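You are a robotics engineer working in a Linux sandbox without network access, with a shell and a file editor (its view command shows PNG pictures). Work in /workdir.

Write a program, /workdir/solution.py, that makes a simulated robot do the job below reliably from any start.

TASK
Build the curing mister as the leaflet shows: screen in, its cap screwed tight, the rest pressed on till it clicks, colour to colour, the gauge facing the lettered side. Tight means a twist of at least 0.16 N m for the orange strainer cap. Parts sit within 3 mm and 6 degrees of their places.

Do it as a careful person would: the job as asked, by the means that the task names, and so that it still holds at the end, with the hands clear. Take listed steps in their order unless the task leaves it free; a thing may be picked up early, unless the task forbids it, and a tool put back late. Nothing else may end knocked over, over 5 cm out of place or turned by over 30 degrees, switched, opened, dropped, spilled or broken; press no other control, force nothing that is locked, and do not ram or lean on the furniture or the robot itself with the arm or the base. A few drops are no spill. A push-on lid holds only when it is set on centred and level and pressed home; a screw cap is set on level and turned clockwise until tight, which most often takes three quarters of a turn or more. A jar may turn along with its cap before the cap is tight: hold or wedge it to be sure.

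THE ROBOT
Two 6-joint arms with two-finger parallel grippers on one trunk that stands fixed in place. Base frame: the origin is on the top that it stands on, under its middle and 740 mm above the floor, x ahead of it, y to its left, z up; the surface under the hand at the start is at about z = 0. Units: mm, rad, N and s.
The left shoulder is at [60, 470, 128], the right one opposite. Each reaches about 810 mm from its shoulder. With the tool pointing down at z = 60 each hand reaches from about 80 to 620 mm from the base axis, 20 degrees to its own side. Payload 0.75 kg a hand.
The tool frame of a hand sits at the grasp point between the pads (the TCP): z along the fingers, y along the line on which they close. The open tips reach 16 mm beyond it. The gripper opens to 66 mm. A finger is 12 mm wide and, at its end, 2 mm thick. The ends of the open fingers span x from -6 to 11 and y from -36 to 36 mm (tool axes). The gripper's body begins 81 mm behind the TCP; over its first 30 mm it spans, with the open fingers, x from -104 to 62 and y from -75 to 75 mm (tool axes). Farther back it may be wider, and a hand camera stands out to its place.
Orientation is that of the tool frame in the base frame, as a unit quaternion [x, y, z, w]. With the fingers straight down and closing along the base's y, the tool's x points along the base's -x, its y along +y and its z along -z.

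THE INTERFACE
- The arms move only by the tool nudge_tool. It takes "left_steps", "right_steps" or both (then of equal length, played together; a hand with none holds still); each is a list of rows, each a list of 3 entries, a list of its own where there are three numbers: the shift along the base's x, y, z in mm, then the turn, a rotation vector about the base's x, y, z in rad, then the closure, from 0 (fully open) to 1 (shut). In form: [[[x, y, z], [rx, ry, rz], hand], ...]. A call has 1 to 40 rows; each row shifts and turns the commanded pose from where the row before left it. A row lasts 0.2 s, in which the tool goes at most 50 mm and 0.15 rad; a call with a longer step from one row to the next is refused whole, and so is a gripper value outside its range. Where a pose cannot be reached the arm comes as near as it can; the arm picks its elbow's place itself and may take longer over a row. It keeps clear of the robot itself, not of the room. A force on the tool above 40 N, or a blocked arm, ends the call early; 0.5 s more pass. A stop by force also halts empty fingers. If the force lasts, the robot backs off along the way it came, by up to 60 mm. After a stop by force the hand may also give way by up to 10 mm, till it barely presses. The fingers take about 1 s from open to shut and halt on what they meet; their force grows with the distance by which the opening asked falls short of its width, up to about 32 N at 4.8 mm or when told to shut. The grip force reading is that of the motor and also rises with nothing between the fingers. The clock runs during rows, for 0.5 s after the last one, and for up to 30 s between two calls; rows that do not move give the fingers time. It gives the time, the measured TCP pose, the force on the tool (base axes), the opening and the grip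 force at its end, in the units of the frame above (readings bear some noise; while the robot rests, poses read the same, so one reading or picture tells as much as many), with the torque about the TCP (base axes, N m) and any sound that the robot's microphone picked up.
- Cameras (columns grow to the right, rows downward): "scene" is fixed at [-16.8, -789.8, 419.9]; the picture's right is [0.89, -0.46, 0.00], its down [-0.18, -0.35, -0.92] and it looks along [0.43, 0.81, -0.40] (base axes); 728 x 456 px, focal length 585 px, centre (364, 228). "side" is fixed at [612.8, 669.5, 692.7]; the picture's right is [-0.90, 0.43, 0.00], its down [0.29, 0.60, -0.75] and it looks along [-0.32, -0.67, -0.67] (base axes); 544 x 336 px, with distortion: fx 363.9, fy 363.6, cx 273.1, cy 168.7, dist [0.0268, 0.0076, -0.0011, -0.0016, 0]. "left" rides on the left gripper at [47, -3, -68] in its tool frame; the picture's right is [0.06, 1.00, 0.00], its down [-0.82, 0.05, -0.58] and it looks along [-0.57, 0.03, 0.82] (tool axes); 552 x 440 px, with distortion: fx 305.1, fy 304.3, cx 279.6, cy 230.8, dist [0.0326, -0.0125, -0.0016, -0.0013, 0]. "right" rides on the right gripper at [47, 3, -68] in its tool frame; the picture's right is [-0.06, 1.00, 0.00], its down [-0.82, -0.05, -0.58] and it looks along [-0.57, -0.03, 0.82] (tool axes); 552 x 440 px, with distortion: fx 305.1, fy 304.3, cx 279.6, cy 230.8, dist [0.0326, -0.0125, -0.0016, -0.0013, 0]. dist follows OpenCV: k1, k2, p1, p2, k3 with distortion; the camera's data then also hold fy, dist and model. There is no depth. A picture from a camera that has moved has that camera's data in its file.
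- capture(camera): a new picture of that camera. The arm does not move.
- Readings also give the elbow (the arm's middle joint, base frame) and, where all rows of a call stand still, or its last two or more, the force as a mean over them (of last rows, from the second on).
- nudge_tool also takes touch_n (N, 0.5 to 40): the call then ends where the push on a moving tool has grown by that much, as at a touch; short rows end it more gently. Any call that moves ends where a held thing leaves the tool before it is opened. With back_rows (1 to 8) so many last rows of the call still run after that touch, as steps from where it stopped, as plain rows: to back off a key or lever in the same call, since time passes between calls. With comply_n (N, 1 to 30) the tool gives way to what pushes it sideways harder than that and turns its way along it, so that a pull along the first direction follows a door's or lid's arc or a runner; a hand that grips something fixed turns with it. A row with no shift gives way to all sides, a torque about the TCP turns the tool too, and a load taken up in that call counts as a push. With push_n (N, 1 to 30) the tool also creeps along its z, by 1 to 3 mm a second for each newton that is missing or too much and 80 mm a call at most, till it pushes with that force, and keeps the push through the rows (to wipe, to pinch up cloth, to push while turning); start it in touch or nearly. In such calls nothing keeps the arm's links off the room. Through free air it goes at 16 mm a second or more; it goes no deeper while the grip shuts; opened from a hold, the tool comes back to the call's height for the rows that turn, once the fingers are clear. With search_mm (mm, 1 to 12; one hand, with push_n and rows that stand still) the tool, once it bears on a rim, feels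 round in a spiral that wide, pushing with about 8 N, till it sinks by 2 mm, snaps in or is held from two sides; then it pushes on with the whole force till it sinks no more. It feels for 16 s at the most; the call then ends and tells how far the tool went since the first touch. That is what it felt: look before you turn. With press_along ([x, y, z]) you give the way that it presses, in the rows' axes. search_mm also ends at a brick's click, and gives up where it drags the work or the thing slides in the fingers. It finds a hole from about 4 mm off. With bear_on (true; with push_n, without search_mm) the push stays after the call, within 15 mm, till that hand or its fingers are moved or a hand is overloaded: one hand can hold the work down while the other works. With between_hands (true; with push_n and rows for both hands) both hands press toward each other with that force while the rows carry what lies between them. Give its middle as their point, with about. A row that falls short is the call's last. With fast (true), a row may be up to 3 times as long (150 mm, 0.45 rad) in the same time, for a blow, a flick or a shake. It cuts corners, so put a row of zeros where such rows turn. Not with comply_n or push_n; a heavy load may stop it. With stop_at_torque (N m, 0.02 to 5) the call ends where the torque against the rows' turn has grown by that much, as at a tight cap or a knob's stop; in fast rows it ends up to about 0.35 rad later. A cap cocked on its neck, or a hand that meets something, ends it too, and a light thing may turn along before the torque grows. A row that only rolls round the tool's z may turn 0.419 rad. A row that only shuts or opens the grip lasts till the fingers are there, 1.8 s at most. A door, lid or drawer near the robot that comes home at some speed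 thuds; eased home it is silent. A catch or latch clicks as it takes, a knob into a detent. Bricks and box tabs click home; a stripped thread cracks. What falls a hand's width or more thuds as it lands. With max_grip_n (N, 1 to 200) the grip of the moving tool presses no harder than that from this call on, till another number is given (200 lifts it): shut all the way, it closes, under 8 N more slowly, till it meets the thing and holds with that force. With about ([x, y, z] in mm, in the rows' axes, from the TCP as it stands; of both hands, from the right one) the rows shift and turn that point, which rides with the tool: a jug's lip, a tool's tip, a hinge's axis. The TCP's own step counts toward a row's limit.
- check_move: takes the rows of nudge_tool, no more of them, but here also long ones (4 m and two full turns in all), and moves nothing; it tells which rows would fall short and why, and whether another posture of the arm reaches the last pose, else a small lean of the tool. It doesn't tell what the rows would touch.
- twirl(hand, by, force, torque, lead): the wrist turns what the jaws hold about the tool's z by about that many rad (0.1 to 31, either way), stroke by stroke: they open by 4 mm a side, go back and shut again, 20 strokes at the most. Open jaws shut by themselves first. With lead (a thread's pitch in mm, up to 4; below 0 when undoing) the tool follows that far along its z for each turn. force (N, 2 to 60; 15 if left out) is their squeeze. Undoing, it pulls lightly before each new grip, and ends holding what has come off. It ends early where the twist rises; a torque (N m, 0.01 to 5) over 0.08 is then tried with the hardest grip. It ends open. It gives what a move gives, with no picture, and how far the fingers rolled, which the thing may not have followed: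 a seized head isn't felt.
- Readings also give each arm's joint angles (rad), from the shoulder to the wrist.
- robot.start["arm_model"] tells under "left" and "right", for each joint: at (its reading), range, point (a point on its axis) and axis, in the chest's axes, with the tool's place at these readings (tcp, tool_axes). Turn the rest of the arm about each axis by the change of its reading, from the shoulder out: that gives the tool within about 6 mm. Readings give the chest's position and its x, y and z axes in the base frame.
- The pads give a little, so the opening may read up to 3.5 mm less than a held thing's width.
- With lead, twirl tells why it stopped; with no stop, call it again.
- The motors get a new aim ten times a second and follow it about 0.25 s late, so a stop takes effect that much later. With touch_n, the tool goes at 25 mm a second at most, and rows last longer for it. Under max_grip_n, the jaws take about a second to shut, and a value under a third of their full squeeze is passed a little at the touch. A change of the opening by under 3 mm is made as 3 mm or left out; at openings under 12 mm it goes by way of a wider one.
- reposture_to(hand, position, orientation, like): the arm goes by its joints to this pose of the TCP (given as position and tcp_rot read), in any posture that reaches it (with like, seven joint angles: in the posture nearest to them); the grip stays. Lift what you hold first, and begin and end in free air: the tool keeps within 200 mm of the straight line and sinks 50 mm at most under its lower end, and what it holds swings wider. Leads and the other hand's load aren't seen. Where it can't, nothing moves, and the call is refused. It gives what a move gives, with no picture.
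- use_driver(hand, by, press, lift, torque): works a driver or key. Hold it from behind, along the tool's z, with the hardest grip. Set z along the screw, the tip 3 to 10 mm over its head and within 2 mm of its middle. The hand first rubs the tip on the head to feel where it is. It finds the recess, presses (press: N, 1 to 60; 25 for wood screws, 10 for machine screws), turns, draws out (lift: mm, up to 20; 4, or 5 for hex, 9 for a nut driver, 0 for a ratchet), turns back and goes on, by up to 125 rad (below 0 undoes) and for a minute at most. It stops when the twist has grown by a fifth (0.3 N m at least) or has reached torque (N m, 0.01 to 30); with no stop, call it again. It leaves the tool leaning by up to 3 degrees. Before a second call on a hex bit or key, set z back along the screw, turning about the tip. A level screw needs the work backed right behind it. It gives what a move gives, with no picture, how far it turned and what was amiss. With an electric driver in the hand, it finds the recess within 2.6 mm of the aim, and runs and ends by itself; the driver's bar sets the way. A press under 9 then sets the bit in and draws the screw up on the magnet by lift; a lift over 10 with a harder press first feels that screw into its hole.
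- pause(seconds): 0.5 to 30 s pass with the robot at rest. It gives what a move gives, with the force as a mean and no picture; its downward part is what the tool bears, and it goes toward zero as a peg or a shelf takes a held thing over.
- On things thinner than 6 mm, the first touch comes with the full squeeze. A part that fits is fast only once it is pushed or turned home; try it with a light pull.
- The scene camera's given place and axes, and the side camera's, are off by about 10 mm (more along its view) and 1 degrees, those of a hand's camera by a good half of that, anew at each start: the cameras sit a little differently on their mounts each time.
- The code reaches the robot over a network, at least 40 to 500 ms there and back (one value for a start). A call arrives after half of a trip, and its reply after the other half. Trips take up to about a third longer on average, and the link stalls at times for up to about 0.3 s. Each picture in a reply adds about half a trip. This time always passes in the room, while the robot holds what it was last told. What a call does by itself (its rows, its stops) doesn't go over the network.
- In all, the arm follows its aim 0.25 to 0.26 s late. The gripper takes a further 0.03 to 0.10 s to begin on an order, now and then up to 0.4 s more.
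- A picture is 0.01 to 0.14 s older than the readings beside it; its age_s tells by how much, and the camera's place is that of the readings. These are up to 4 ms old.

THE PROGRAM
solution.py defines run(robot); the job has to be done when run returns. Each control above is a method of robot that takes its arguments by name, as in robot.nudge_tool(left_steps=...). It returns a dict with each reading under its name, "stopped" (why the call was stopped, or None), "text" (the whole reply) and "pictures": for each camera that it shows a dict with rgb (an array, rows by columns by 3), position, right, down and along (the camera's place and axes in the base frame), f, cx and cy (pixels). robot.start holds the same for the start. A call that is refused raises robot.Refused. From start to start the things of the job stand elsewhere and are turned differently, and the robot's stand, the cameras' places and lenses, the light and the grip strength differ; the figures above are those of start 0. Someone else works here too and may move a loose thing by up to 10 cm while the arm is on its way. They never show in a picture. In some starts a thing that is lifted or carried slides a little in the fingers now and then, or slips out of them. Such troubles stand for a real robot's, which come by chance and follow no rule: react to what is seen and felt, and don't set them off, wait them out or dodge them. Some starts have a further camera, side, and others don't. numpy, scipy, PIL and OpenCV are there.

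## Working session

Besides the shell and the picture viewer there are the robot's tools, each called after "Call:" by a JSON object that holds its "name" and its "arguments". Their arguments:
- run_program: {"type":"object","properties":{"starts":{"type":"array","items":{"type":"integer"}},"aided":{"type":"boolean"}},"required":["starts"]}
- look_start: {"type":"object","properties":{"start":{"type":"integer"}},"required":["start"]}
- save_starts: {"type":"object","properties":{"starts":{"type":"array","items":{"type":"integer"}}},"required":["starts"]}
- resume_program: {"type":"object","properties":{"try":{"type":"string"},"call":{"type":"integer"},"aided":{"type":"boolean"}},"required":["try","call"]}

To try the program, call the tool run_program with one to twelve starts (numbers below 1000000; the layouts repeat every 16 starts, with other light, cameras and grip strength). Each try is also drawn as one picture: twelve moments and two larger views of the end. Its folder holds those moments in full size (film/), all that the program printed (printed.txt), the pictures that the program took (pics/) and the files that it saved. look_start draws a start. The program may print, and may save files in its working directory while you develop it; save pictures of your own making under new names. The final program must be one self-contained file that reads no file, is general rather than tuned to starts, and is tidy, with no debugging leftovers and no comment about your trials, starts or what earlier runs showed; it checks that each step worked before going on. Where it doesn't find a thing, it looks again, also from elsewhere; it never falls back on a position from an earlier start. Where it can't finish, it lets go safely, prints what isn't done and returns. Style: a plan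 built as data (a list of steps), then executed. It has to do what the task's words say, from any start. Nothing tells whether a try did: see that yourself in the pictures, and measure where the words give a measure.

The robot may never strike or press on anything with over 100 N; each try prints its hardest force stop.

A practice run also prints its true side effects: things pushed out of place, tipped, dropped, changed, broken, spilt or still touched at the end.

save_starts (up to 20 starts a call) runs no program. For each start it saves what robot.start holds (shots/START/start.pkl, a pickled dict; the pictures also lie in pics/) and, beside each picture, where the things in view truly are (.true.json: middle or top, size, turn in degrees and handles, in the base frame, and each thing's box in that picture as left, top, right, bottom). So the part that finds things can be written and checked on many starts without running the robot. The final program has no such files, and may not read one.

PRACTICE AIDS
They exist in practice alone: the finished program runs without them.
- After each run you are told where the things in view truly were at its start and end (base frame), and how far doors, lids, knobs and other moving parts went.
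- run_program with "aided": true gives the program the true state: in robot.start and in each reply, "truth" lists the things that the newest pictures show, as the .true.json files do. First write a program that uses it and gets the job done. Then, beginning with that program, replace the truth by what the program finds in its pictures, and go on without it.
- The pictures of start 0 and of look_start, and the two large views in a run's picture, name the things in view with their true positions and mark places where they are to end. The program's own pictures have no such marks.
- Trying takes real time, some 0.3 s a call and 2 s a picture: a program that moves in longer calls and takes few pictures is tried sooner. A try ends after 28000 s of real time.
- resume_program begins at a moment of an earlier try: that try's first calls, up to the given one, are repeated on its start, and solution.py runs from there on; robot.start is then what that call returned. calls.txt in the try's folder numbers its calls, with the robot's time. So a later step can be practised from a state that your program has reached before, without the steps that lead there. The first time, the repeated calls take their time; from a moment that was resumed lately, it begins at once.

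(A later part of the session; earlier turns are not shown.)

```bash
cd /workdir; cat src/50_arm.py; cat src/70_watching.py
```

```text
# ---------------------------------------------------------------- one arm

OPEN_WIDTH = 66.0
JOINT_STIFFNESS = np.array([125.0, 220, 400, 30, 37, 20])
FRICTION_PUSH = 13.0  # Up to this, a push that is read may be only the joints' friction.


class Lag:
    """A Kalman filter per joint for how far it trails its aim: an offset, and friction against its way."""

    def __init__(self, side):
        self.side, self.ways = side, np.zeros(6)
        self.state = np.tile([0.0, 1.0], (6, 1))
        self.covariance = np.tile(np.diag([0.3 * DEG, 0.15]) ** 2, (6, 1, 1))

    def usual(self, joints):
        """The usual sag and friction of the joints; the shoulder's grow with the reach."""
        reach = norm(links(self.side, joints)[1][:2, 3] - shoulder(self.side)[:2])
        return (np.array([0, 0.6 - 0.004 * reach, 0, 0, -0.2, 0]) * DEG,
                np.array([0.15, 0.25 + 0.0019 * reach, 0.3, 0.1, 0.15, 0.1]) * DEG)

    def expected(self, joints, ways):
        sag, friction = self.usual(joints)
        return sag + self.state[:, 0] + self.state[:, 1] * friction * ways

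    def learn(self, aim, joints, travel, slid):
        """Takes in where the joints that slid came to rest, unless they are so far off that they must have met something."""
        self.covariance[:, 0, 0] += (0.05 * DEG) ** 2 + (0.006 * norm(travel)) ** 2
        self.covariance[:, 1, 1] += (0.1 * norm(travel)) ** 2 * (self.covariance[:, 1, 1] < 0.02)
        surprise = aim - joints - self.expected(joints, self.ways)
        if abs(surprise).max() < 2.5 * DEG:
            terms = np.c_[np.ones(6), self.usual(joints)[1] * self.ways] * (slid | (surprise * self.ways > 0))[:, None]
            spread = np.einsum("jab,jb->ja", self.covariance, terms)
            gain = spread / ((spread * terms).sum(1, keepdims=True) + (0.15 * DEG) ** 2)
            self.state = np.clip(self.state + gain * surprise.clip(-DEG, DEG)[:, None], [-1.6 * DEG, 0.3], [1.6 * DEG, 2.5])
            self.covariance -= gain[:, :, None] * spread[:, None]


class Arm:
    """Moves one arm by its joints, making up for their friction, and takes its camera's pictures."""

    def __init__(self, robot, hand, calibration):
        self.robot, self.hand, self.side, self.calibration = robot, hand, SIDES[hand], calibration
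        self.reply, self.heard, self.lag = robot.start, "", Lag(self.side)
        self.aim, self.closure = self.joints, 1 - self.width / OPEN_WIDTH
        self.mount = self.given_mount = inv(self.reading) @ View(robot.start["pictures"][hand]).reported
        self.held = self.grasp = self.radius = None
        self.failed_postures = []

    @property
    def reading(self):
        return frame(Rotation.from_quat(self.reply[self.hand + "_tcp_rot"]).as_matrix(), self.reply[self.hand + "_position"])

    @property
    def joints(self):
        return inverse(self.side, self.reading)

    @property
    def tool(self):
        return self.calibration.true_tool(self.hand, self.reading)

    @property
    def width(self):
        return self.reply[self.hand + "_width"]

    @property
    def push(self):
        return self.reply[self.hand + "_contact_force"][2]

    @property
    def clicked(self):
        return "snap" in self.heard or "click" in self.heard

    def joints_for(self, tool):
        return self.calibration.joints_for(self.hand, tool)

    def tool_at(self, joints):
        return self.calibration.tool_at(self.hand, joints)

    def take_note(self, reply):
        """Keeps the reply to a motion; False if the motion was cut short, which leaves the aim where the arm is."""
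        self.reply, self.heard = reply, self.heard + str(reply.get("heard") or "")
        if reply["stopped"] or "out of reach" in reply["text"]:
            self.aim, self.lag.ways = self.joints + self.lag.expected(self.joints, 0), np.zeros(6)
            return False
        return True

    def take_aim(self):
        """Commands the aim outright, since the steps sent so far need not add up to it."""
        pose = forward(self.side, self.aim)
        with suppress(self.robot.Refused):
            self.take_note(self.robot.reposture_to(hand=self.hand, position=pose[:3, 3].tolist(), like=np.insert(self.aim, 2, 0).tolist(),
                                                   orientation=Rotation.from_matrix(pose[:3, :3]).as_quat().tolist()))

    def send(self, aims, **options):
        """Plays joint aims as rows, split where they are too long; False if the motion was cut short."""
        rows, pose = [], forward(self.side, self.aim)
        for aim in aims:
            rates = np.c_[jacobian(self.side, self.aim) @ (aim - self.aim), jacobian(self.side, aim) @ (aim - self.aim)]
            count = int(max(norm(rates[:3].T).max() / 42, norm(rates[3:].T).max() / 0.125, abs(aim - self.aim).max() / 0.14)) + 1
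            for target in forward(self.side, np.linspace(self.aim, aim, count + 1)[1:]):
                step, pose = between(pose, target), target
                pieces = int(max(norm(step[:3]) / 49, norm(step[3:]) / 0.148)) + 1
                rows += [[(step[:3] / pieces).tolist(), (step[3:] / pieces).tolist(), float(np.clip(self.closure, 0, 1))]] * pieces
            self.aim = aim
        return all(self.take_note(self.robot.nudge_tool(**{self.hand + "_steps": rows[first:first + 40]}, **options))
                   for first in range(0, len(rows), 40))

    def follow(self, path, free=True, **options):
        """Goes through the joint readings given, leading each joint by its lag; free: nothing will be touched."""
        start, ways, aims = self.joints, self.lag.ways, []
        turned_at, idle = start, (abs(np.array(path) - start) < 0.03 * DEG).all(0)
        for here, there in zip([start, *path], path):
            before, ways = ways, np.where(abs(there - here) > 0.03 * DEG, np.sign(there - here), ways)
            turned_at = np.where(ways != before, here, turned_at)
            if (ways != before)[:3].any() and abs(there - here).max() > 0.01:
                aims.append(here + self.lag.expected(here, ways))
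            aims.append(there + self.lag.expected(there, ways))
        if not self.send(np.where(idle, self.aim, aims + aims[-1:]), **options):
            return False
        self.lag.ways = ways
        if free and self.push < FRICTION_PUSH:
            self.lag.learn(self.aim, self.joints, self.joints - start, (self.joints - turned_at) * ways > 0.15 * DEG)
        return True

    def relax(self):
        """Takes the aim back to where the arm is, so that it no longer presses."""
        self.lag.ways = np.zeros(6)
        for _ in range(2):
            self.send([self.joints + self.lag.expected(self.joints, 0)] * 2)

    def straight(self, target, step=8.0, **options):
        start = self.tool
        way = between(start, target)
        count = int(max(norm(way[:3]) / step, norm(way[3:]) / 0.08)) + 1
        return self.follow([self.joints_for(moved(start, way * share)) for share in np.arange(1, count + 1) / count], **options)

    def jacobian_at(self, point):
        """Motion of a point that rides with the tool, and the tool's turn, per turn of each joint."""
        rates = jacobian(self.side, self.joints)
        rates[:3] += np.cross(rates[3:].T, point - self.tool[:3, 3]).T
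        return rates

    def fine_step(self, target, point):
        """Joint steps for a small, exact move of a point of the tool; the wrist stands in for big joints that would stick."""
        wanted = self.joints_for(target) - self.joints
        used = (wanted * self.lag.ways > 0.12 * DEG) | (abs(wanted) > np.array([0.3, 0.35, 0.4, -1, -1, -1]) * DEG)
        rates = self.jacobian_at(point) / np.array([0.15, 0.15, 1.0, DEG, DEG, DEG])[:, None]
        step = np.zeros(6)
        step[used] = np.linalg.lstsq(rates[:, used], rates @ wanted, rcond=None)[0]
        return step

    def settle(self, target, point, sideways, upward, tries=6, free=True):
        """Steers until the point, given where it is to be, is there within the tolerances (mm)."""
        in_tool = apply(inv(target), point)
        for _ in range(tries):
            miss = point - apply(self.tool, in_tool)
            if norm(miss[:2]) < sideways and abs(miss[2]) < upward and norm(between(self.tool, target)[3:]) < 1.5 * DEG:
                return True
            went = self.follow([self.joints + self.fine_step(target, point - miss)], free or miss[2] > 0)
            if not went or self.push > 1.5 * FRICTION_PUSH:
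                break
        return False

    def wiggle_to(self, target, point, radius, force):
        """Goes to a pose close by and bears down there, while the wrist leads a point of the tool round in circles."""
        angles = np.linspace(0, 8 * np.pi, 25)[1:, None]
        shares = angles / angles[-1]
        circles = np.c_[np.cos(angles), np.sin(angles)] * radius * np.minimum(shares / 0.6, (1 - shares) / 0.1).clip(0, 1)
        path = (self.joints + self.fine_step(target, point) * (3 * shares).clip(0, 1)
                + self.wind_up(point, force) * (3 * shares - 0.7).clip(0, 1))
        path[:, 3:5] += circles @ np.linalg.pinv(self.jacobian_at(point)[:2, 3:5], 0.2).T
        return self.follow(list(path), free=False)

    def wind_up(self, point, force):
        """How far beyond their places the joints must aim for a point of the tool to press down with a force."""
        return -force * self.jacobian_at(point)[2] / 1000 / JOINT_STIFFNESS

    def twist(self, point):
        """The torque on the tool about the upright axis through a point, in N m and anticlockwise."""
        lever = (self.tool[:3, 3] - point) / 1000
        return (self.reply[self.hand + "_torque"] + np.cross(lever, self.reply[self.hand + "_contact_force"]))[2]

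    def set_width(self, width, **options):
        self.closure = 1 - width / OPEN_WIDTH
        self.send([self.aim], **options)

    def look(self):
        reply = self.robot.capture(camera=self.hand)
        view, self.heard = View(reply["pictures"][self.hand]), self.heard + str(reply.get("heard") or "")
        view.hand, view.reading = self.hand, view.reported @ inv(self.given_mount)
        view.blockers = finger_scene(inv(self.mount), self.width)
        self.place_view(view)
        return view

    def place_view(self, view):
        view.tool = self.calibration.true_tool(self.hand, view.reading)
        view.camera = view.tool @ self.mount
# ---------------------------------------------------------------- getting about and looking

class Watcher:
    """Moves the arms through the room, one at a time, and keeps the room's model up to date."""

    def __init__(self, robot):
        self.calibration = Calibration()
        self.room = Room(self.calibration)
        self.arms = [Arm(robot, hand, self.calibration) for hand in SIDES]
        self.planner = Planner(self.room, self.arms)
        self.active, self.block_in_doubt = None, False
        self.rejected, self.last_seen, self.surveys_for = [], {}, []

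    @staticmethod
    def rest_joints(arm):
        return arm.joints_for(shift(270, -440 * arm.side, 290) @ turn(Y, np.pi))

    def park(self):
        if self.active:
            self.travel(self.active, self.rest_joints(self.active))
            self.active = None

    def use(self, arm):
        if arm is not self.active:
            self.park()
            self.active = arm

    def travel(self, arm, joints, width=None):
        """Goes to the joint readings by a clear way, after parking the other arm; the fingers may open on the way."""
        self.use(arm)
        arm.take_aim()
        if width is not None and width < arm.width:
            arm.set_width(width)
        path = self.planner.path(arm, joints, arm.width)
        if not arm.follow(path):
            arm.straight(shift(z=30) @ arm.tool)
            raise Setback("the arm was stopped on its way")
        if width is not None and width > arm.width + 3:
            arm.set_width(width)

    def nearest_arm(self, point):
        return min(self.arms, key=lambda arm: norm(point - shoulder(arm.side)) - 60 * (arm is self.active))

    def look_at(self, arm, point, distance, elevation, earlier=(), but=None):
        self.use(arm)
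        self.travel(arm, self.planner.viewpoint(arm, point, distance, elevation, earlier, but), None if arm.held else OPEN_WIDTH)
        return arm.look()

    def fold(self, arm):
        """Takes the arm up and to its rest; a stretched arm reads its own friction as a force that may stop it at first."""
        arm.follow([arm.joints - [0, 0.15, 0, 0, 0, 0]], free=False)
        if not any(arm.follow([self.rest_joints(arm)], free=False) for _ in range(6)):
            raise Setback("the arm does not get to its rest")

    def get_ready(self):
        """Parks the arms and finds out how the cameras sit on the hands."""
        for arm in self.arms:
            self.fold(arm)
        for arm in self.arms:
            arm.take_aim()
            for angle in np.array([0, 50, -50, 100]) * DEG:
                arm.follow([self.rest_joints(arm) + [0, 0, 0, 0, 0, angle]])
                views, widths = [], []
                for width in (28, OPEN_WIDTH):
                    arm.set_width(width)
                    views.append(arm.look())
                    widths.append(arm.width)
                mount = fit_mount(views, widths, arm.given_mount)
                if mount is not None:
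                    arm.mount = mount
                    break
            else:
                raise Setback("the fingers do not show in the pictures")

    def others_than_block(self, arm, view):
        held = [(arm.held.shape, view.tool @ arm.grasp)] if arm.held else []
        return held + [(part.shape, part.pose) for part in self.room.loose() if self.room.beyond_block(part.middle()) < 80]

    def take_in(self, arm, view, fit):
        """Calibrates on a fit of the block, if it is a good one; a very good one may overrule what was known."""
        good = fit.support > 0.5 and fit.count > 14 and self.calibration.observe(arm.hand, view.reading, view.tool, fit)
        if not good and fit.support > 0.65 and fit.count > 100 and abs(fit.pose[2, 3] - BLOCK_TOP) < 12:
            self.calibration.loosen_all()
            good = self.calibration.observe(arm.hand, view.reading, view.tool, fit)
        arm.place_view(view)
        return good

    def block_in_place(self, arm, view, extra=()):
        fit = fit_edges(self.room.assembly, self.room.block, [view], stiffness((8, 8, 8, 3, 3, 3)),
                        self.others_than_block(arm, view) + list(extra), (12, 8, 5, 3, 2, 2))
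        return self.take_in(arm, view, fit)

    def block_anywhere(self, arm, view):
        """The fit of the block wherever it is in the picture, or None."""
        fit = search_block(self.room.assembly, view, self.others_than_block(arm, view), self.room.block)
        return fit if fit.support > 0.62 and fit.count > 150 else None

    def check_block(self, arm, view, extra=()):
        """Whether the block shows about where it was; if not, it is in doubt and taken to be wherever else it shows."""
        self.calibration.loosen_block()
        if self.block_in_place(arm, view, extra):
            return True
        self.block_in_doubt = True
        if fit := self.block_anywhere(arm, view):
            self.calibration.restart_block(fit.pose)
        return False

    def find_block(self, arm, count, anew=True):
        """Looks at the block from several sides. anew: it may be anywhere; else only this arm's calibration is in doubt."""
        room, views, good = self.room, [], 0
        middle = room.block[:3, 3] if room.block[2, 3] else np.array([380, 40, BLOCK_TOP])
        for attempt in range(count + 5):
            target = room.block[:3, 3] if good else middle + RANDOM.normal(size=3) * [20, 40, 0] * min(attempt, 3)
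            views.append(self.look_at(arm, target, 230 if good else 330, 52 if good else 62, views))
            if good and self.block_in_place(arm, views[-1]):
                good += 1
            elif fit := self.block_anywhere(arm, views[-1]):
                if anew or attempt > count:
                    self.calibration.restart_block(fit.pose)
                    good = 0
                good += self.take_in(arm, views[-1], fit)
            if good >= count:
                self.block_in_doubt = False
                return views
        raise Setback("the block is not to be seen")

    def sweep(self, arm, places):
        return [self.look_at(arm, np.array([x, 40 - arm.side * y, 15.0]), 270, 62) for x, y in places]

    def note(self, found):
        for part, (_, pose) in found.items():
            part.pose, part.confirmed = pose, False

    def admits(self, part, points, centre=None, radius=np.inf):
        """Where a part may be: in the work area, near the centre, and not where a close look has ruled it out."""
        allowed = self.room.in_work_area(points) & (norm(points[:, :2] - (0 if centre is None else centre[:2])) < radius)
        for other, place in self.rejected:
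            allowed &= (other is not part) | (norm(points - place) > 15)
        return allowed

    def survey(self):
        """Calibrates both arms on the block, then finds the board and all loose parts."""
        room, views = self.room, []
        for arm in self.arms:
            views += self.find_block(arm, 4 if room.board is None else 2, anew=not views)[:2]
            views += self.sweep(arm, ((470, 210), (500, 400), (320, 430), (170, 330), (300, 260), (170, 130)))
        for view in views:
            self.arms[view.hand == "right"].place_view(view)
        if room.board is None:
            room.board = search_board(views, room.block, room.assembly).pose
        for on_block in (False, True):
            missing = [part for part in room.parts.values() if not (part.fitted or part.held) and (part.pose is None or not on_block)]
            hints = [(part, part.pose) for part in missing if part.pose is not None]
            for part in missing:
                part.pose = None
            self.note(locate(room, missing, views, self.admits, on_block, 4 if len(missing) < 4 else 2, hints))
        self.rejected = [(part, place) for part, place in self.rejected if part.pose is not None]

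    def search_near(self, part, centre):
        """Looks for a part that has moved or fallen."""
        arm, views = self.nearest_arm(centre), []
        for _ in range(2):
            views.append(self.look_at(arm, centre * [1, 1, 0] + [0, 0, 15], 270, 65, views))
        for on_block in (False, True):
            if part.pose is None:
                self.note(locate(self.room, [part], views, lambda part, points: self.admits(part, points, centre, 220), on_block, 3))

    def inspect(self, part, earlier):
        """Makes sure from close by, and not as in the earlier views, what the part is and how it rests; returns the views."""
        room, centre, views = self.room, part.middle(), []
        arm = self.nearest_arm(centre)
        for elevation in (55, 42, 70):
            if len(views) < 2:
                with suppress(Setback):
                    views.append(self.look_at(arm, centre, 125 + 0.6 * part.length, elevation, earlier + views, part))
        rivals = [other for other in room.parts.values() if not (other.fitted or other.confirmed or other is part)
                  and (other.pose is None or set(other.colours) & set(part.colours) and norm(other.middle() - centre) > 70)]
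        hints, part.pose = [(part, part.pose)], None
        found = locate(room, [part] + rivals, views, lambda other, points: norm(points - centre) < (60 if other is part else 20),
                       room.beyond_block(centre) < 30, 3, hints) if views else {}
        found = {other: match for other, match in found.items() if match[0] > (0.45 if other is part else 0.6)}
        self.note(found)
        for other in found:
            other.confirmed = other.round or right_way_round(other, other.pose, views) > 0.03
        if part not in found:
            self.rejected.append((part, centre))
            self.last_seen[part] = centre
        return views

    def find(self, part):
        """Sees to it that the part's pose is known for sure."""
        surveys, views = self.surveys_for.count(part), []
        for _ in range(8):
            if part.pose is not None and part.confirmed:
                return
            if part.pose is not None:
                views = self.inspect(part, views)
            elif part in self.last_seen:
                self.search_near(part, self.last_seen.pop(part))
            elif self.surveys_for.count(part) <= min(surveys, 3):
                self.surveys_for.append(part)
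                self.survey()
        if part.pose is None or not part.confirmed:
            raise Setback("it is not to be found")
```

```bash
cd /workdir; cat src/60_planning.py
```

```text
# ---------------------------------------------------------------- planning

LEANS = np.array([0, 12, 24, 34, 44, 54, 64, 78, 95, 112, 126, 140]) * DEG
LEANS_FROM_SOCKET = np.array([158, 178]) * DEG
FINGER_PLAYS = np.array([7.0, 5.5, 4.0])
BACK_OFF, LIFT = 38.0, 32.0
RELAY_COST, AWKWARD, NEVER = 3.0, 16.0, 1e6
POSES_PER_TURN = 72
OPEN_UP_TO = 430.0  # Farther ahead, the leaflet hems a part in.


class Setback(Exception):
    """Something did not go as planned."""


@dataclass
class Leg:
    """One pick and place. grip: the tool's pose in the part's frame, once that is turned by spin; spot: None for its seat."""
    arm: Arm
    spin: np.ndarray
    grip: np.ndarray
    radius: float
    spot: np.ndarray
    cost: float


class Grips:
    """The tool's poses in the part's frame for its holds, at all leans that clear it; leaning forward puts the camera below."""

    def __init__(self, part, makeshift=False):
        leans = np.r_[LEANS, LEANS_FROM_SOCKET] if part.stands_on_head or part.bore else LEANS
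        rows, tools, leans = [], [], np.unique(np.r_[leans, -leans])
        for hold in part.holds:
            if makeshift or not hold.makeshift:
                poses = shift(z=hold.height) @ turn(Z, hold.spin * DEG) @ turn(X, hold.slant * DEG) @ turn(Y, np.pi - leans) @ shift(*-PAD)
                fingers, body = (clearance(cylinders(part.shape, np.eye(4)), apply(poses, spheres[:, :3]), spheres[:, 3])
                                 for spheres in gripper_spheres(2 * hold.radius))
                fits = (fingers > -1) & (body > 2)
                rows += [(hold.radius, lean, hold.makeshift) for lean in leans[fits]]
                tools += list(poses[fits])
        self.tools, (self.radii, self.leans, self.makeshift) = np.array(tools), np.array(rows).T

    def __len__(self):
        return len(self.tools)


def spun(part, poses, count=24):
    """Each pose, or stack of poses, turned about the part's axis in all ways that make no difference."""
    if not part.round:
        return poses[..., None, :, :]
    level = np.arctan2(poses[..., 2, 1], poses[..., 2, 0]) * (abs(poses[..., 2, 2]) < 0.8)
    return poses[..., None, :, :] @ turn(Z, level[..., None] + np.arange(count) * 2 * np.pi / count)


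def posture_cost(joints, margin=0.0):
    """Grows as the elbow nears its stretch and the wrist its ends."""
    near_end = np.maximum(0.15 - np.minimum(joints - JOINT_LOW, JOINT_HIGH - joints), 0) / 0.15
    cost = (np.maximum(0.95 - joints[..., 2], 0) / 0.2) ** 2 + (near_end[..., 3:] ** 2).sum(-1) + 0.1 * joints[..., 3] ** 2
    return np.where(within_limits(joints, margin), cost, NEVER)


def lean_cost(part, leans):
    """At the seat a leaning hand presses badly, and its camera may see the part end on or miss the block."""
    end_on = np.exp(-((leans + 28 * DEG) / (25 * DEG)) ** 2) + 2 * part.hides_foot * (leans < -20 * DEG)
    return (leans / (42 * DEG)) ** 2 * (1 + part.seat[2] / 100) + 2 * end_on + 2.5 * (leans > 50 * DEG)


class Planner:
    """Chooses paths, viewpoints and grips that keep clear of the room."""

    def __init__(self, room, arms):
        self.room, self.arms = room, arms

    def clearance(self, arm, joints, width, but=None, enough=20.0, loaded=False):
        """Distance of hand and forearm from all things; the fingertips may come close to the floor."""
        spheres = np.vstack(gripper_spheres(width) + ((shape_spheres(arm.held.shape, arm.grasp),) if loaded else ()))
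        elbow, wrist, _ = links(arm.side, joints)
        forearm = np.linspace(elbow[:, :3, 3], wrist[:, :3, 3], 6, axis=1)[:, 2:]
        centres = np.concatenate([apply(arm.tool_at(joints), spheres[:, :3]), forearm], 1)
        radii = np.r_[spheres[:, 3], [42] * 4]
        return np.min([clearance(self.room.floors(), centres, radii, enough) + 3.5,
                       clearance(self.room.things(but), centres, radii, enough), 0.6 * foot_room(arm.side, joints)], axis=0)

    def waypoints(self, arm, ends, width):
        """Joint readings that a way between the ends may pass through: the ends, retreats from them, and detours."""
        found = []
        for end in ends:
            found += [arm.joints_for(shift(z=up) @ arm.tool_at(end) @ shift(z=-back))
                      for up, back in ((25, 0), (50, 0), (0, 60), (50, 50), (110, 0), (30, 130), (110, 70), (180, 40))]
            found += [end + [0, -up, fold, 0, 0, 0] for up, fold in ((0.15, 0.1), (0.35, 0.25), (0.6, 0.5))]
        detours = ends[0] + (ends[1] - ends[0]) * RANDOM.uniform(-0.2, 1.2, (400, 6)).clip(0, 1)
        detours += RANDOM.normal([0, -0.2, 0, 0, 0, 0], 0.4, detours.shape) * RANDOM.random((400, 1))
        detours = detours[within_limits(detours)]
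        detours = detours[self.clearance(arm, detours, width, enough=30.0, loaded=arm.held is not None) > 28]
        return np.vstack([ends, np.array(found)[within_limits(np.array(found), -0.03)], detours[:120]])

    def path(self, arm, goal, width):
        """Joint readings that lead to the goal's, closer together where there is little room."""
        def line(start, end):
            count = int(max(norm(between(arm.tool_at(start), arm.tool_at(end))[:3]) / 14, abs(end - start).max() / 0.05)) + 2
            joints = np.linspace(start, end, count)
            return joints, self.clearance(arm, joints, width, enough=60.0, loaded=arm.held is not None)

        def toll(joints, room):
            away = norm(arm.tool_at(joints)[:, None, :3, 3] - arm.tool_at(ends)[:, :3, 3])
            wanted, needed = (np.minimum((spares - play + slope * away).min(1), most)
                              for play, slope, most in ((2, 0.2, 28), (4, 0.08, 12)))
            return np.inf if (room < needed).any() else 0.4 * max((wanted - room).max(), 0)

        ends = np.array([arm.joints, goal])
        spares, nodes, lines = np.minimum(line(*ends)[1][[0, -1]], 15), self.waypoints(arm, ends, width), {}
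        lengths = norm((nodes[:, None] - nodes) * [2, 2, 1.5, 0.5, 0.7, 0.3]) + 0.1
        unchecked, route = np.ones(lengths.shape), []
        while not route or not all(edge in lines for edge in route):
            before, node, route = dijkstra(lengths + 0.01 * len(lines) * unchecked, indices=0, return_predecessors=True)[1], 1, []
            if before[1] < 0 or len(lines) > 600:
                raise Setback("no clear way")
            while node:
                route, node = [(before[node], node)] + route, before[node]
            for edge in route:
                if edge not in lines:
                    lines[edge], unchecked[edge] = line(*nodes[list(edge)]), 0
                    lengths[edge] += (extra := toll(*lines[edge]))
                    if extra:
                        route = []
                        break
        path = []
        for joints, room in (lines[edge] for edge in route):
            steps = norm(np.diff(arm.tool_at(joints)[:, :3, 3], axis=0)) / np.clip(0.7 * room[1:], 8, 40)
            rows = np.r_[0, np.cumsum(np.maximum(steps, abs(np.diff(joints, axis=0)).max(1) / 0.12))]
            shares = np.interp(np.linspace(0, rows[-1], int(rows[-1] + 1.99))[1:], rows, np.linspace(0, 1, len(rows)))
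            path += [joints[0] + (joints[-1] - joints[0]) * share for share in shares]
        return path or [goal]

    def hidden(self, lines, but=None):
        """For lines of sight, each given as points, whether they graze something."""
        return clearance(self.room.things(but), lines, np.zeros(lines.shape[1]), 12.0) < 12

    def viewpoint(self, arm, target, distance, elevation, earlier=(), but=None):
        """Joint readings from which the camera sees the target, from another side than in the earlier views."""
        count = 4000
        rise, away = np.minimum(elevation + RANDOM.normal(0, 12, count), 88), distance * RANDOM.uniform(0.95, 1.9, count) ** 1.3
        bearing, roll = RANDOM.uniform(-np.pi, np.pi, (2, count))
        cameras = (shift(*target) @ turn(Z, bearing) @ turn(Y, (90 + rise) * DEG) @ turn(Z, roll)
                   @ turn(X, -8 * DEG))
        ways = rotate(cameras, np.array([[0, -np.sin(8 * DEG), np.cos(8 * DEG)]]))[:, 0]
        cameras[:, :3, 3] -= ways * away[:, None]
        joints = arm.joints_for(cameras @ inv(arm.mount))
        costs = (posture_cost(joints) + 0.7 * norm((joints - arm.joints) * [1, 1, 1, 0.7, 0.7, 0.6])
                 + ((rise - elevation) / 14) ** 2 + 5 * (away / distance - 1))
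        for view in earlier:
            costs += 3 * np.exp(-(norm(ways - unit(target - view.camera[:3, 3])) / 0.6) ** 2)
        best = np.argsort(costs)[:250]
        room = self.clearance(arm, joints[best], OPEN_WIDTH, enough=30.0, loaded=arm.held is not None)
        sight = target - ways[best, None] * np.linspace(30, distance, 16)[:, None]
        hidden = self.hidden(sight, but)
        costs = costs[best] + 3 * hidden + (30 - room) / 5 + NEVER * (room < 18)
        if costs.min() >= NEVER:
            raise Setback("no place to look from")
        return joints[best[costs.argmin()]]

    def opening(self, arm, part, tool, radius):
        """The widest opening around the part that does not bring the fingers too near to other things."""
        widths, joints = np.minimum(2 * (radius + FINGER_PLAYS), OPEN_WIDTH), arm.joints_for(np.array([tool, tool @ shift(z=-BACK_OFF / 2)]))
        return max(widths, key=lambda width: self.clearance(arm, joints, width, part, 4.0).min() + 0.1 * width)

    def grip_costs(self, arm, part, tools, radius, rise, lenient=False):
        """Cost of holding the part with each tool pose, coming in along the fingers and rising with it.

        lenient: for a grip that is already planned, the margins may be used up.
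        """
        flat, costs = tools.reshape(-1, 4, 4), np.full(tools[..., 0, 0].size, NEVER)
        needed, margin = (-0.7, -0.06) if lenient else (2.0, 0.0)
        rows = np.nonzero((flat[:, 2, 2] < -0.35 - 2 * margin) & (abs(flat[:, 2, 1]) < 0.25))[0]
        costs[rows], least, opened = 0, np.full(len(costs), 15.0), 2 * (radius + FINGER_PLAYS[-1])
        for up, back, width in ((0, 0, opened), (0, BACK_OFF, opened), (rise, 0, 2 * radius)):
            joints = arm.joints_for(shift(z=up) @ flat[rows] @ shift(z=-back))
            failures = sum(6 * np.exp(-(norm(joints - failed) / 0.3) ** 2) for failed in arm.failed_postures)
            costs[rows] = np.maximum(costs[rows], posture_cost(joints, margin) + failures)
            joints, rows = joints[costs[rows] < NEVER], rows[costs[rows] < NEVER]
            if len(rows):
                least[rows] = np.minimum(least[rows], self.clearance(arm, joints, width, part, 15.0))
                rows = rows[least[rows] > needed]
        costs += np.where(least > needed, (6 / np.maximum(least, 2)) ** 2, NEVER) + (flat[:, 2, 1] / 0.15) ** 2
        costs += 10 * np.maximum(2 - least, 0)
        return costs.reshape(tools.shape[:-2])

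    def cost_table(self, part, grips, poses, rise):
        """Costs by pose, arm and grip, and spin, for a stack of spun poses."""
        costs = np.zeros((len(poses), len(self.arms), len(grips), poses.shape[1]))
        for index, arm in enumerate(self.arms):
            for radius in np.unique(grips.radii):
                same = grips.radii == radius
                costs[:, index, same] = self.grip_costs(arm, part, poses[:, None] @ grips.tools[same, None], radius, rise)
        return costs.reshape(len(poses), -1, poses.shape[1])

    def free_spots(self, part, count=36):
        """Places on the table to set the part down, spread out around the block."""
        room, reach = self.room, part.length / 2
        points = np.c_[RANDOM.uniform([100, -350], [520, 400], (1500, 2)), np.zeros(1500)]
        points[:, 2] = room.ground(points)
        spare = distances(np.array(room.things()), points + [0, 0, 10]).min(1) - reach
        points = points[room.in_work_area(points) & (spare > 25) & (abs(room.beyond_board(points)) > reach + 12)]
        spots = []
        for point in sorted(points, key=lambda point: abs(point[1]) + RANDOM.uniform(0, 100)):
            if len(spots) < count and all(norm(point - spot) > 35 + 0.12 * abs(point[1]) for spot in spots):
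                spots.append(point)
        return np.array(spots).reshape(-1, 3)

    def placements(self, part):
        """Stacks of spun poses in which the part can be set down, standing and lying, with what each costs."""
        spots = self.free_spots(part)
        places = shift(*spots.T)[:, None] @ turn(Z, np.arange(8) * 45 * DEG + RANDOM.uniform(0, 1, (len(spots), 1)))
        lying = (places @ turn(Y, part.lying) @ shift(z=-part.length / 2)).reshape(-1, 4, 4)
        if part.round:
            standing, lying = spun(part, places[:, 0], 12), spun(part, lying, 2)
        else:
            standing, lying = places.reshape(-1, 1, 4, 4), (lying[::3, None] @ turn(Z, np.array([90, -90]) * DEG)).reshape(-1, 1, 4, 4)
        lying = shift(z=-self.room.gap(part, lying[:, 0]))[:, None] @ lying
        stacks = [(standing, (part.length / part.holds[0].radius / 6) ** 2), (lying, 0.7)]
        return stacks + [(turned_over(part, standing), 1.0)] * bool(part.stands_on_head or part.bore)

    def first_leg(self, part, grips, aside):
        """The first leg of the cheapest way to the seat, by up to two stops on the table; aside: by at least one."""
        poses = spun(part, np.array([part.pose] + [turned_over(part, part.pose)] * part.reversible))
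        picks = self.cost_table(part, grips, poses, LIFT)
        first = picks.min((0, 2)) + np.tile(grips.makeshift, len(self.arms))
        last = self.cost_table(part, grips, spun(part, self.room.seat(part)[None]), part.entry + LIFT).min((0, 2))
        last += np.tile(lean_cost(part, grips.leans) + NEVER * grips.makeshift, len(self.arms))
        onward, stops = np.minimum(last, 10) if aside else last.copy(), [None] * len(last)
        if first.min() < NEVER and (aside or (first + last).min() > min(first.min() + last.min() + RELAY_COST, NEVER)):
            stacks = self.placements(part)
            tables = [self.cost_table(part, grips, stack, LIFT) for stack, _ in stacks]
            holds, spins = np.vstack([table.min(2) for table in tables]), np.vstack([table.argmin(2) for table in tables])
            places = [(spun_poses, cost) for stack, cost in stacks for spun_poses in stack]
            for must_stop in (False, aside):
                by_place = holds + ((holds + onward).min(1) + [cost for _, cost in places] + RELAY_COST)[:, None]
                for grip in np.nonzero((by_place.min(0) < onward) | must_stop)[0]:
                    place = by_place[:, grip].argmin()
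                    onward[grip], stops[grip] = by_place[place, grip], places[place][0][spins[place, grip]]
        best = (first + onward).argmin()
        pose = poses[np.unravel_index(picks[:, best].argmin(), picks[:, best].shape)]
        return Leg(self.arms[best // len(grips)], inv(part.pose) @ pose, grips.tools[best % len(grips)],
                   grips.radii[best % len(grips)], stops[best], first[best] + onward[best])

    def route(self, part, aside=False):
        """The next leg for the part, by a makeshift hold if need be; None if it cannot be taken."""
        leg = self.first_leg(part, Grips(part), aside)
        if leg.cost > AWKWARD:
            leg = min(leg, self.first_leg(part, Grips(part, makeshift=True), aside), key=lambda leg: leg.cost)
        return leg if leg.cost < NEVER else None

    def in_the_way(self, part):
        """Loose parts without which there would be a route for the part, the decisive one first."""
        places, poses = np.array([part.middle(), self.room.seat(part)[:3, 3]]), {}
        try:
            for other in sorted(self.room.loose(part), key=lambda other: norm(other.middle() - places).min() - other.length / 2)[:4]:
                poses[other], other.pose = other.pose, shift(z=-1000)
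                if self.route(part):
                    return list(poses)[::-1]
            return []
        finally:
            for other, pose in poses.items():
                other.pose = pose

    def shove(self, part, count=30000):
        """The arm, its tool's first pose, and the stroke, for pushing the part into the open with shut fingers."""
        things, middle, spheres = self.room.things(part), part.middle(), shape_spheres(part.shape, part.pose)
        bearing, side, roll = RANDOM.uniform(-np.pi, np.pi, (3, count))
        ways = np.c_[np.cos(bearing), np.sin(bearing), np.zeros(count)]
        moves = ways * RANDOM.uniform(12, 45, (count, 1))
        behind = (spheres[:, 3] - ways @ (spheres[:, :3] - middle).T).max(1) + RANDOM.uniform(4, 18, count)
        firsts = (shift(*(middle - ways * behind[:, None]).T) @ turn(Z, side) @ turn(Y, np.pi - RANDOM.uniform(0, 68 * DEG, count))
                  @ turn(Z, roll) @ shift(-PAD[0], 0, RANDOM.uniform(0, 6, count) - FINGER_TIP))
        strokes, options = moves + 8 * ways, []
        lanes = np.min([clearance(things, spheres[:, :3] + [0, 0, 4] + share * moves[:, None], spheres[:, 3], 4.0)
                        for share in np.linspace(0.2, 1, 5)], axis=0)
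        spots = np.array([spot for spot in self.free_spots(part) if spot[0] < OPEN_UP_TO])
        gains = lanes - norm(middle + moves[:, None] - spots).min(1) / 4
        for arm in self.arms:
            rows, costs = np.nonzero((lanes > -1) & (moves[:, 0] < max(OPEN_UP_TO - middle[0], 5)))[0], -gains
            for share, back in ((0, 0), (0, BACK_OFF), (0.33, 0), (0.67, 0), (1, 0), (1, BACK_OFF)):
                joints = arm.joints_for(shift(*share * strokes[rows].T) @ firsts[rows] @ shift(z=-back))
                reached = within_limits(joints)
                rows, joints = rows[reached], joints[reached]
                room = self.clearance(arm, joints, 0, part if share else None, 10.0)
                costs[rows] += posture_cost(joints) / 4 + (3 / np.maximum(room, 1.5)) ** 2
                rows = rows[room > 1.5]
            options += [(costs[row], arm, firsts[row], strokes[row]) for row in rows]
        if not options:
            raise Setback("it can neither be taken nor pushed free")
        return min(options, key=lambda option: option[0])[1:]

    def best_spin(self, arm, radius, pose, rise):
        """The pose turned about the held part's axis in the way that suits the arm, and its camera's view, best."""
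        poses = spun(arm.held, pose, 48)
        tools, over = poses @ inv(arm.grasp), np.array([0, 0, rise - LIFT + 7])
        sight = pose[:3, 3] + over + ((tools @ arm.mount)[:, None, :3, 3] - pose[:3, 3]) * np.linspace(0.35, 1, 8)[:, None]
        costs = self.grip_costs(arm, arm.held, tools, radius, rise, lenient=True) + 3 * self.hidden(sight)
        if costs.min() >= NEVER:
            raise Setback("the grip does not suit the place")
        return poses[costs.argmin()]

    def stroke(self, part):
        """The arm and the tool poses, in the seat's frame, for the best clockwise stroke about the seat's axis."""
        grips, spins = Grips(part), turn(Z, -np.arange(POSES_PER_TURN) * 2 * np.pi / POSES_PER_TURN)
        costs = self.cost_table(part, grips, (self.room.seat(part) @ spins)[None], 8.0)[0]
        best = 0, None, None
        for index, row in enumerate(np.tile(costs, 2)):
            ease = np.exp(-(grips.leans[index % len(grips)] / (30 * DEG)) ** 2)
            for first in range(POSES_PER_TURN):
                run = np.cumprod(row[first:first + POSES_PER_TURN // 2 + 1] < 3.5).sum()
                value = ease * (1 / (1 + row[first:first + run])).sum()
                if run > 4 and value > best[0]:
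                    best = value, self.arms[index // len(grips)], np.roll(spins, -first, 0)[:run] @ grips.tools[index % len(grips)]
        if not best[0]:
            raise Setback("no room to turn it")
        return best[1:]
```

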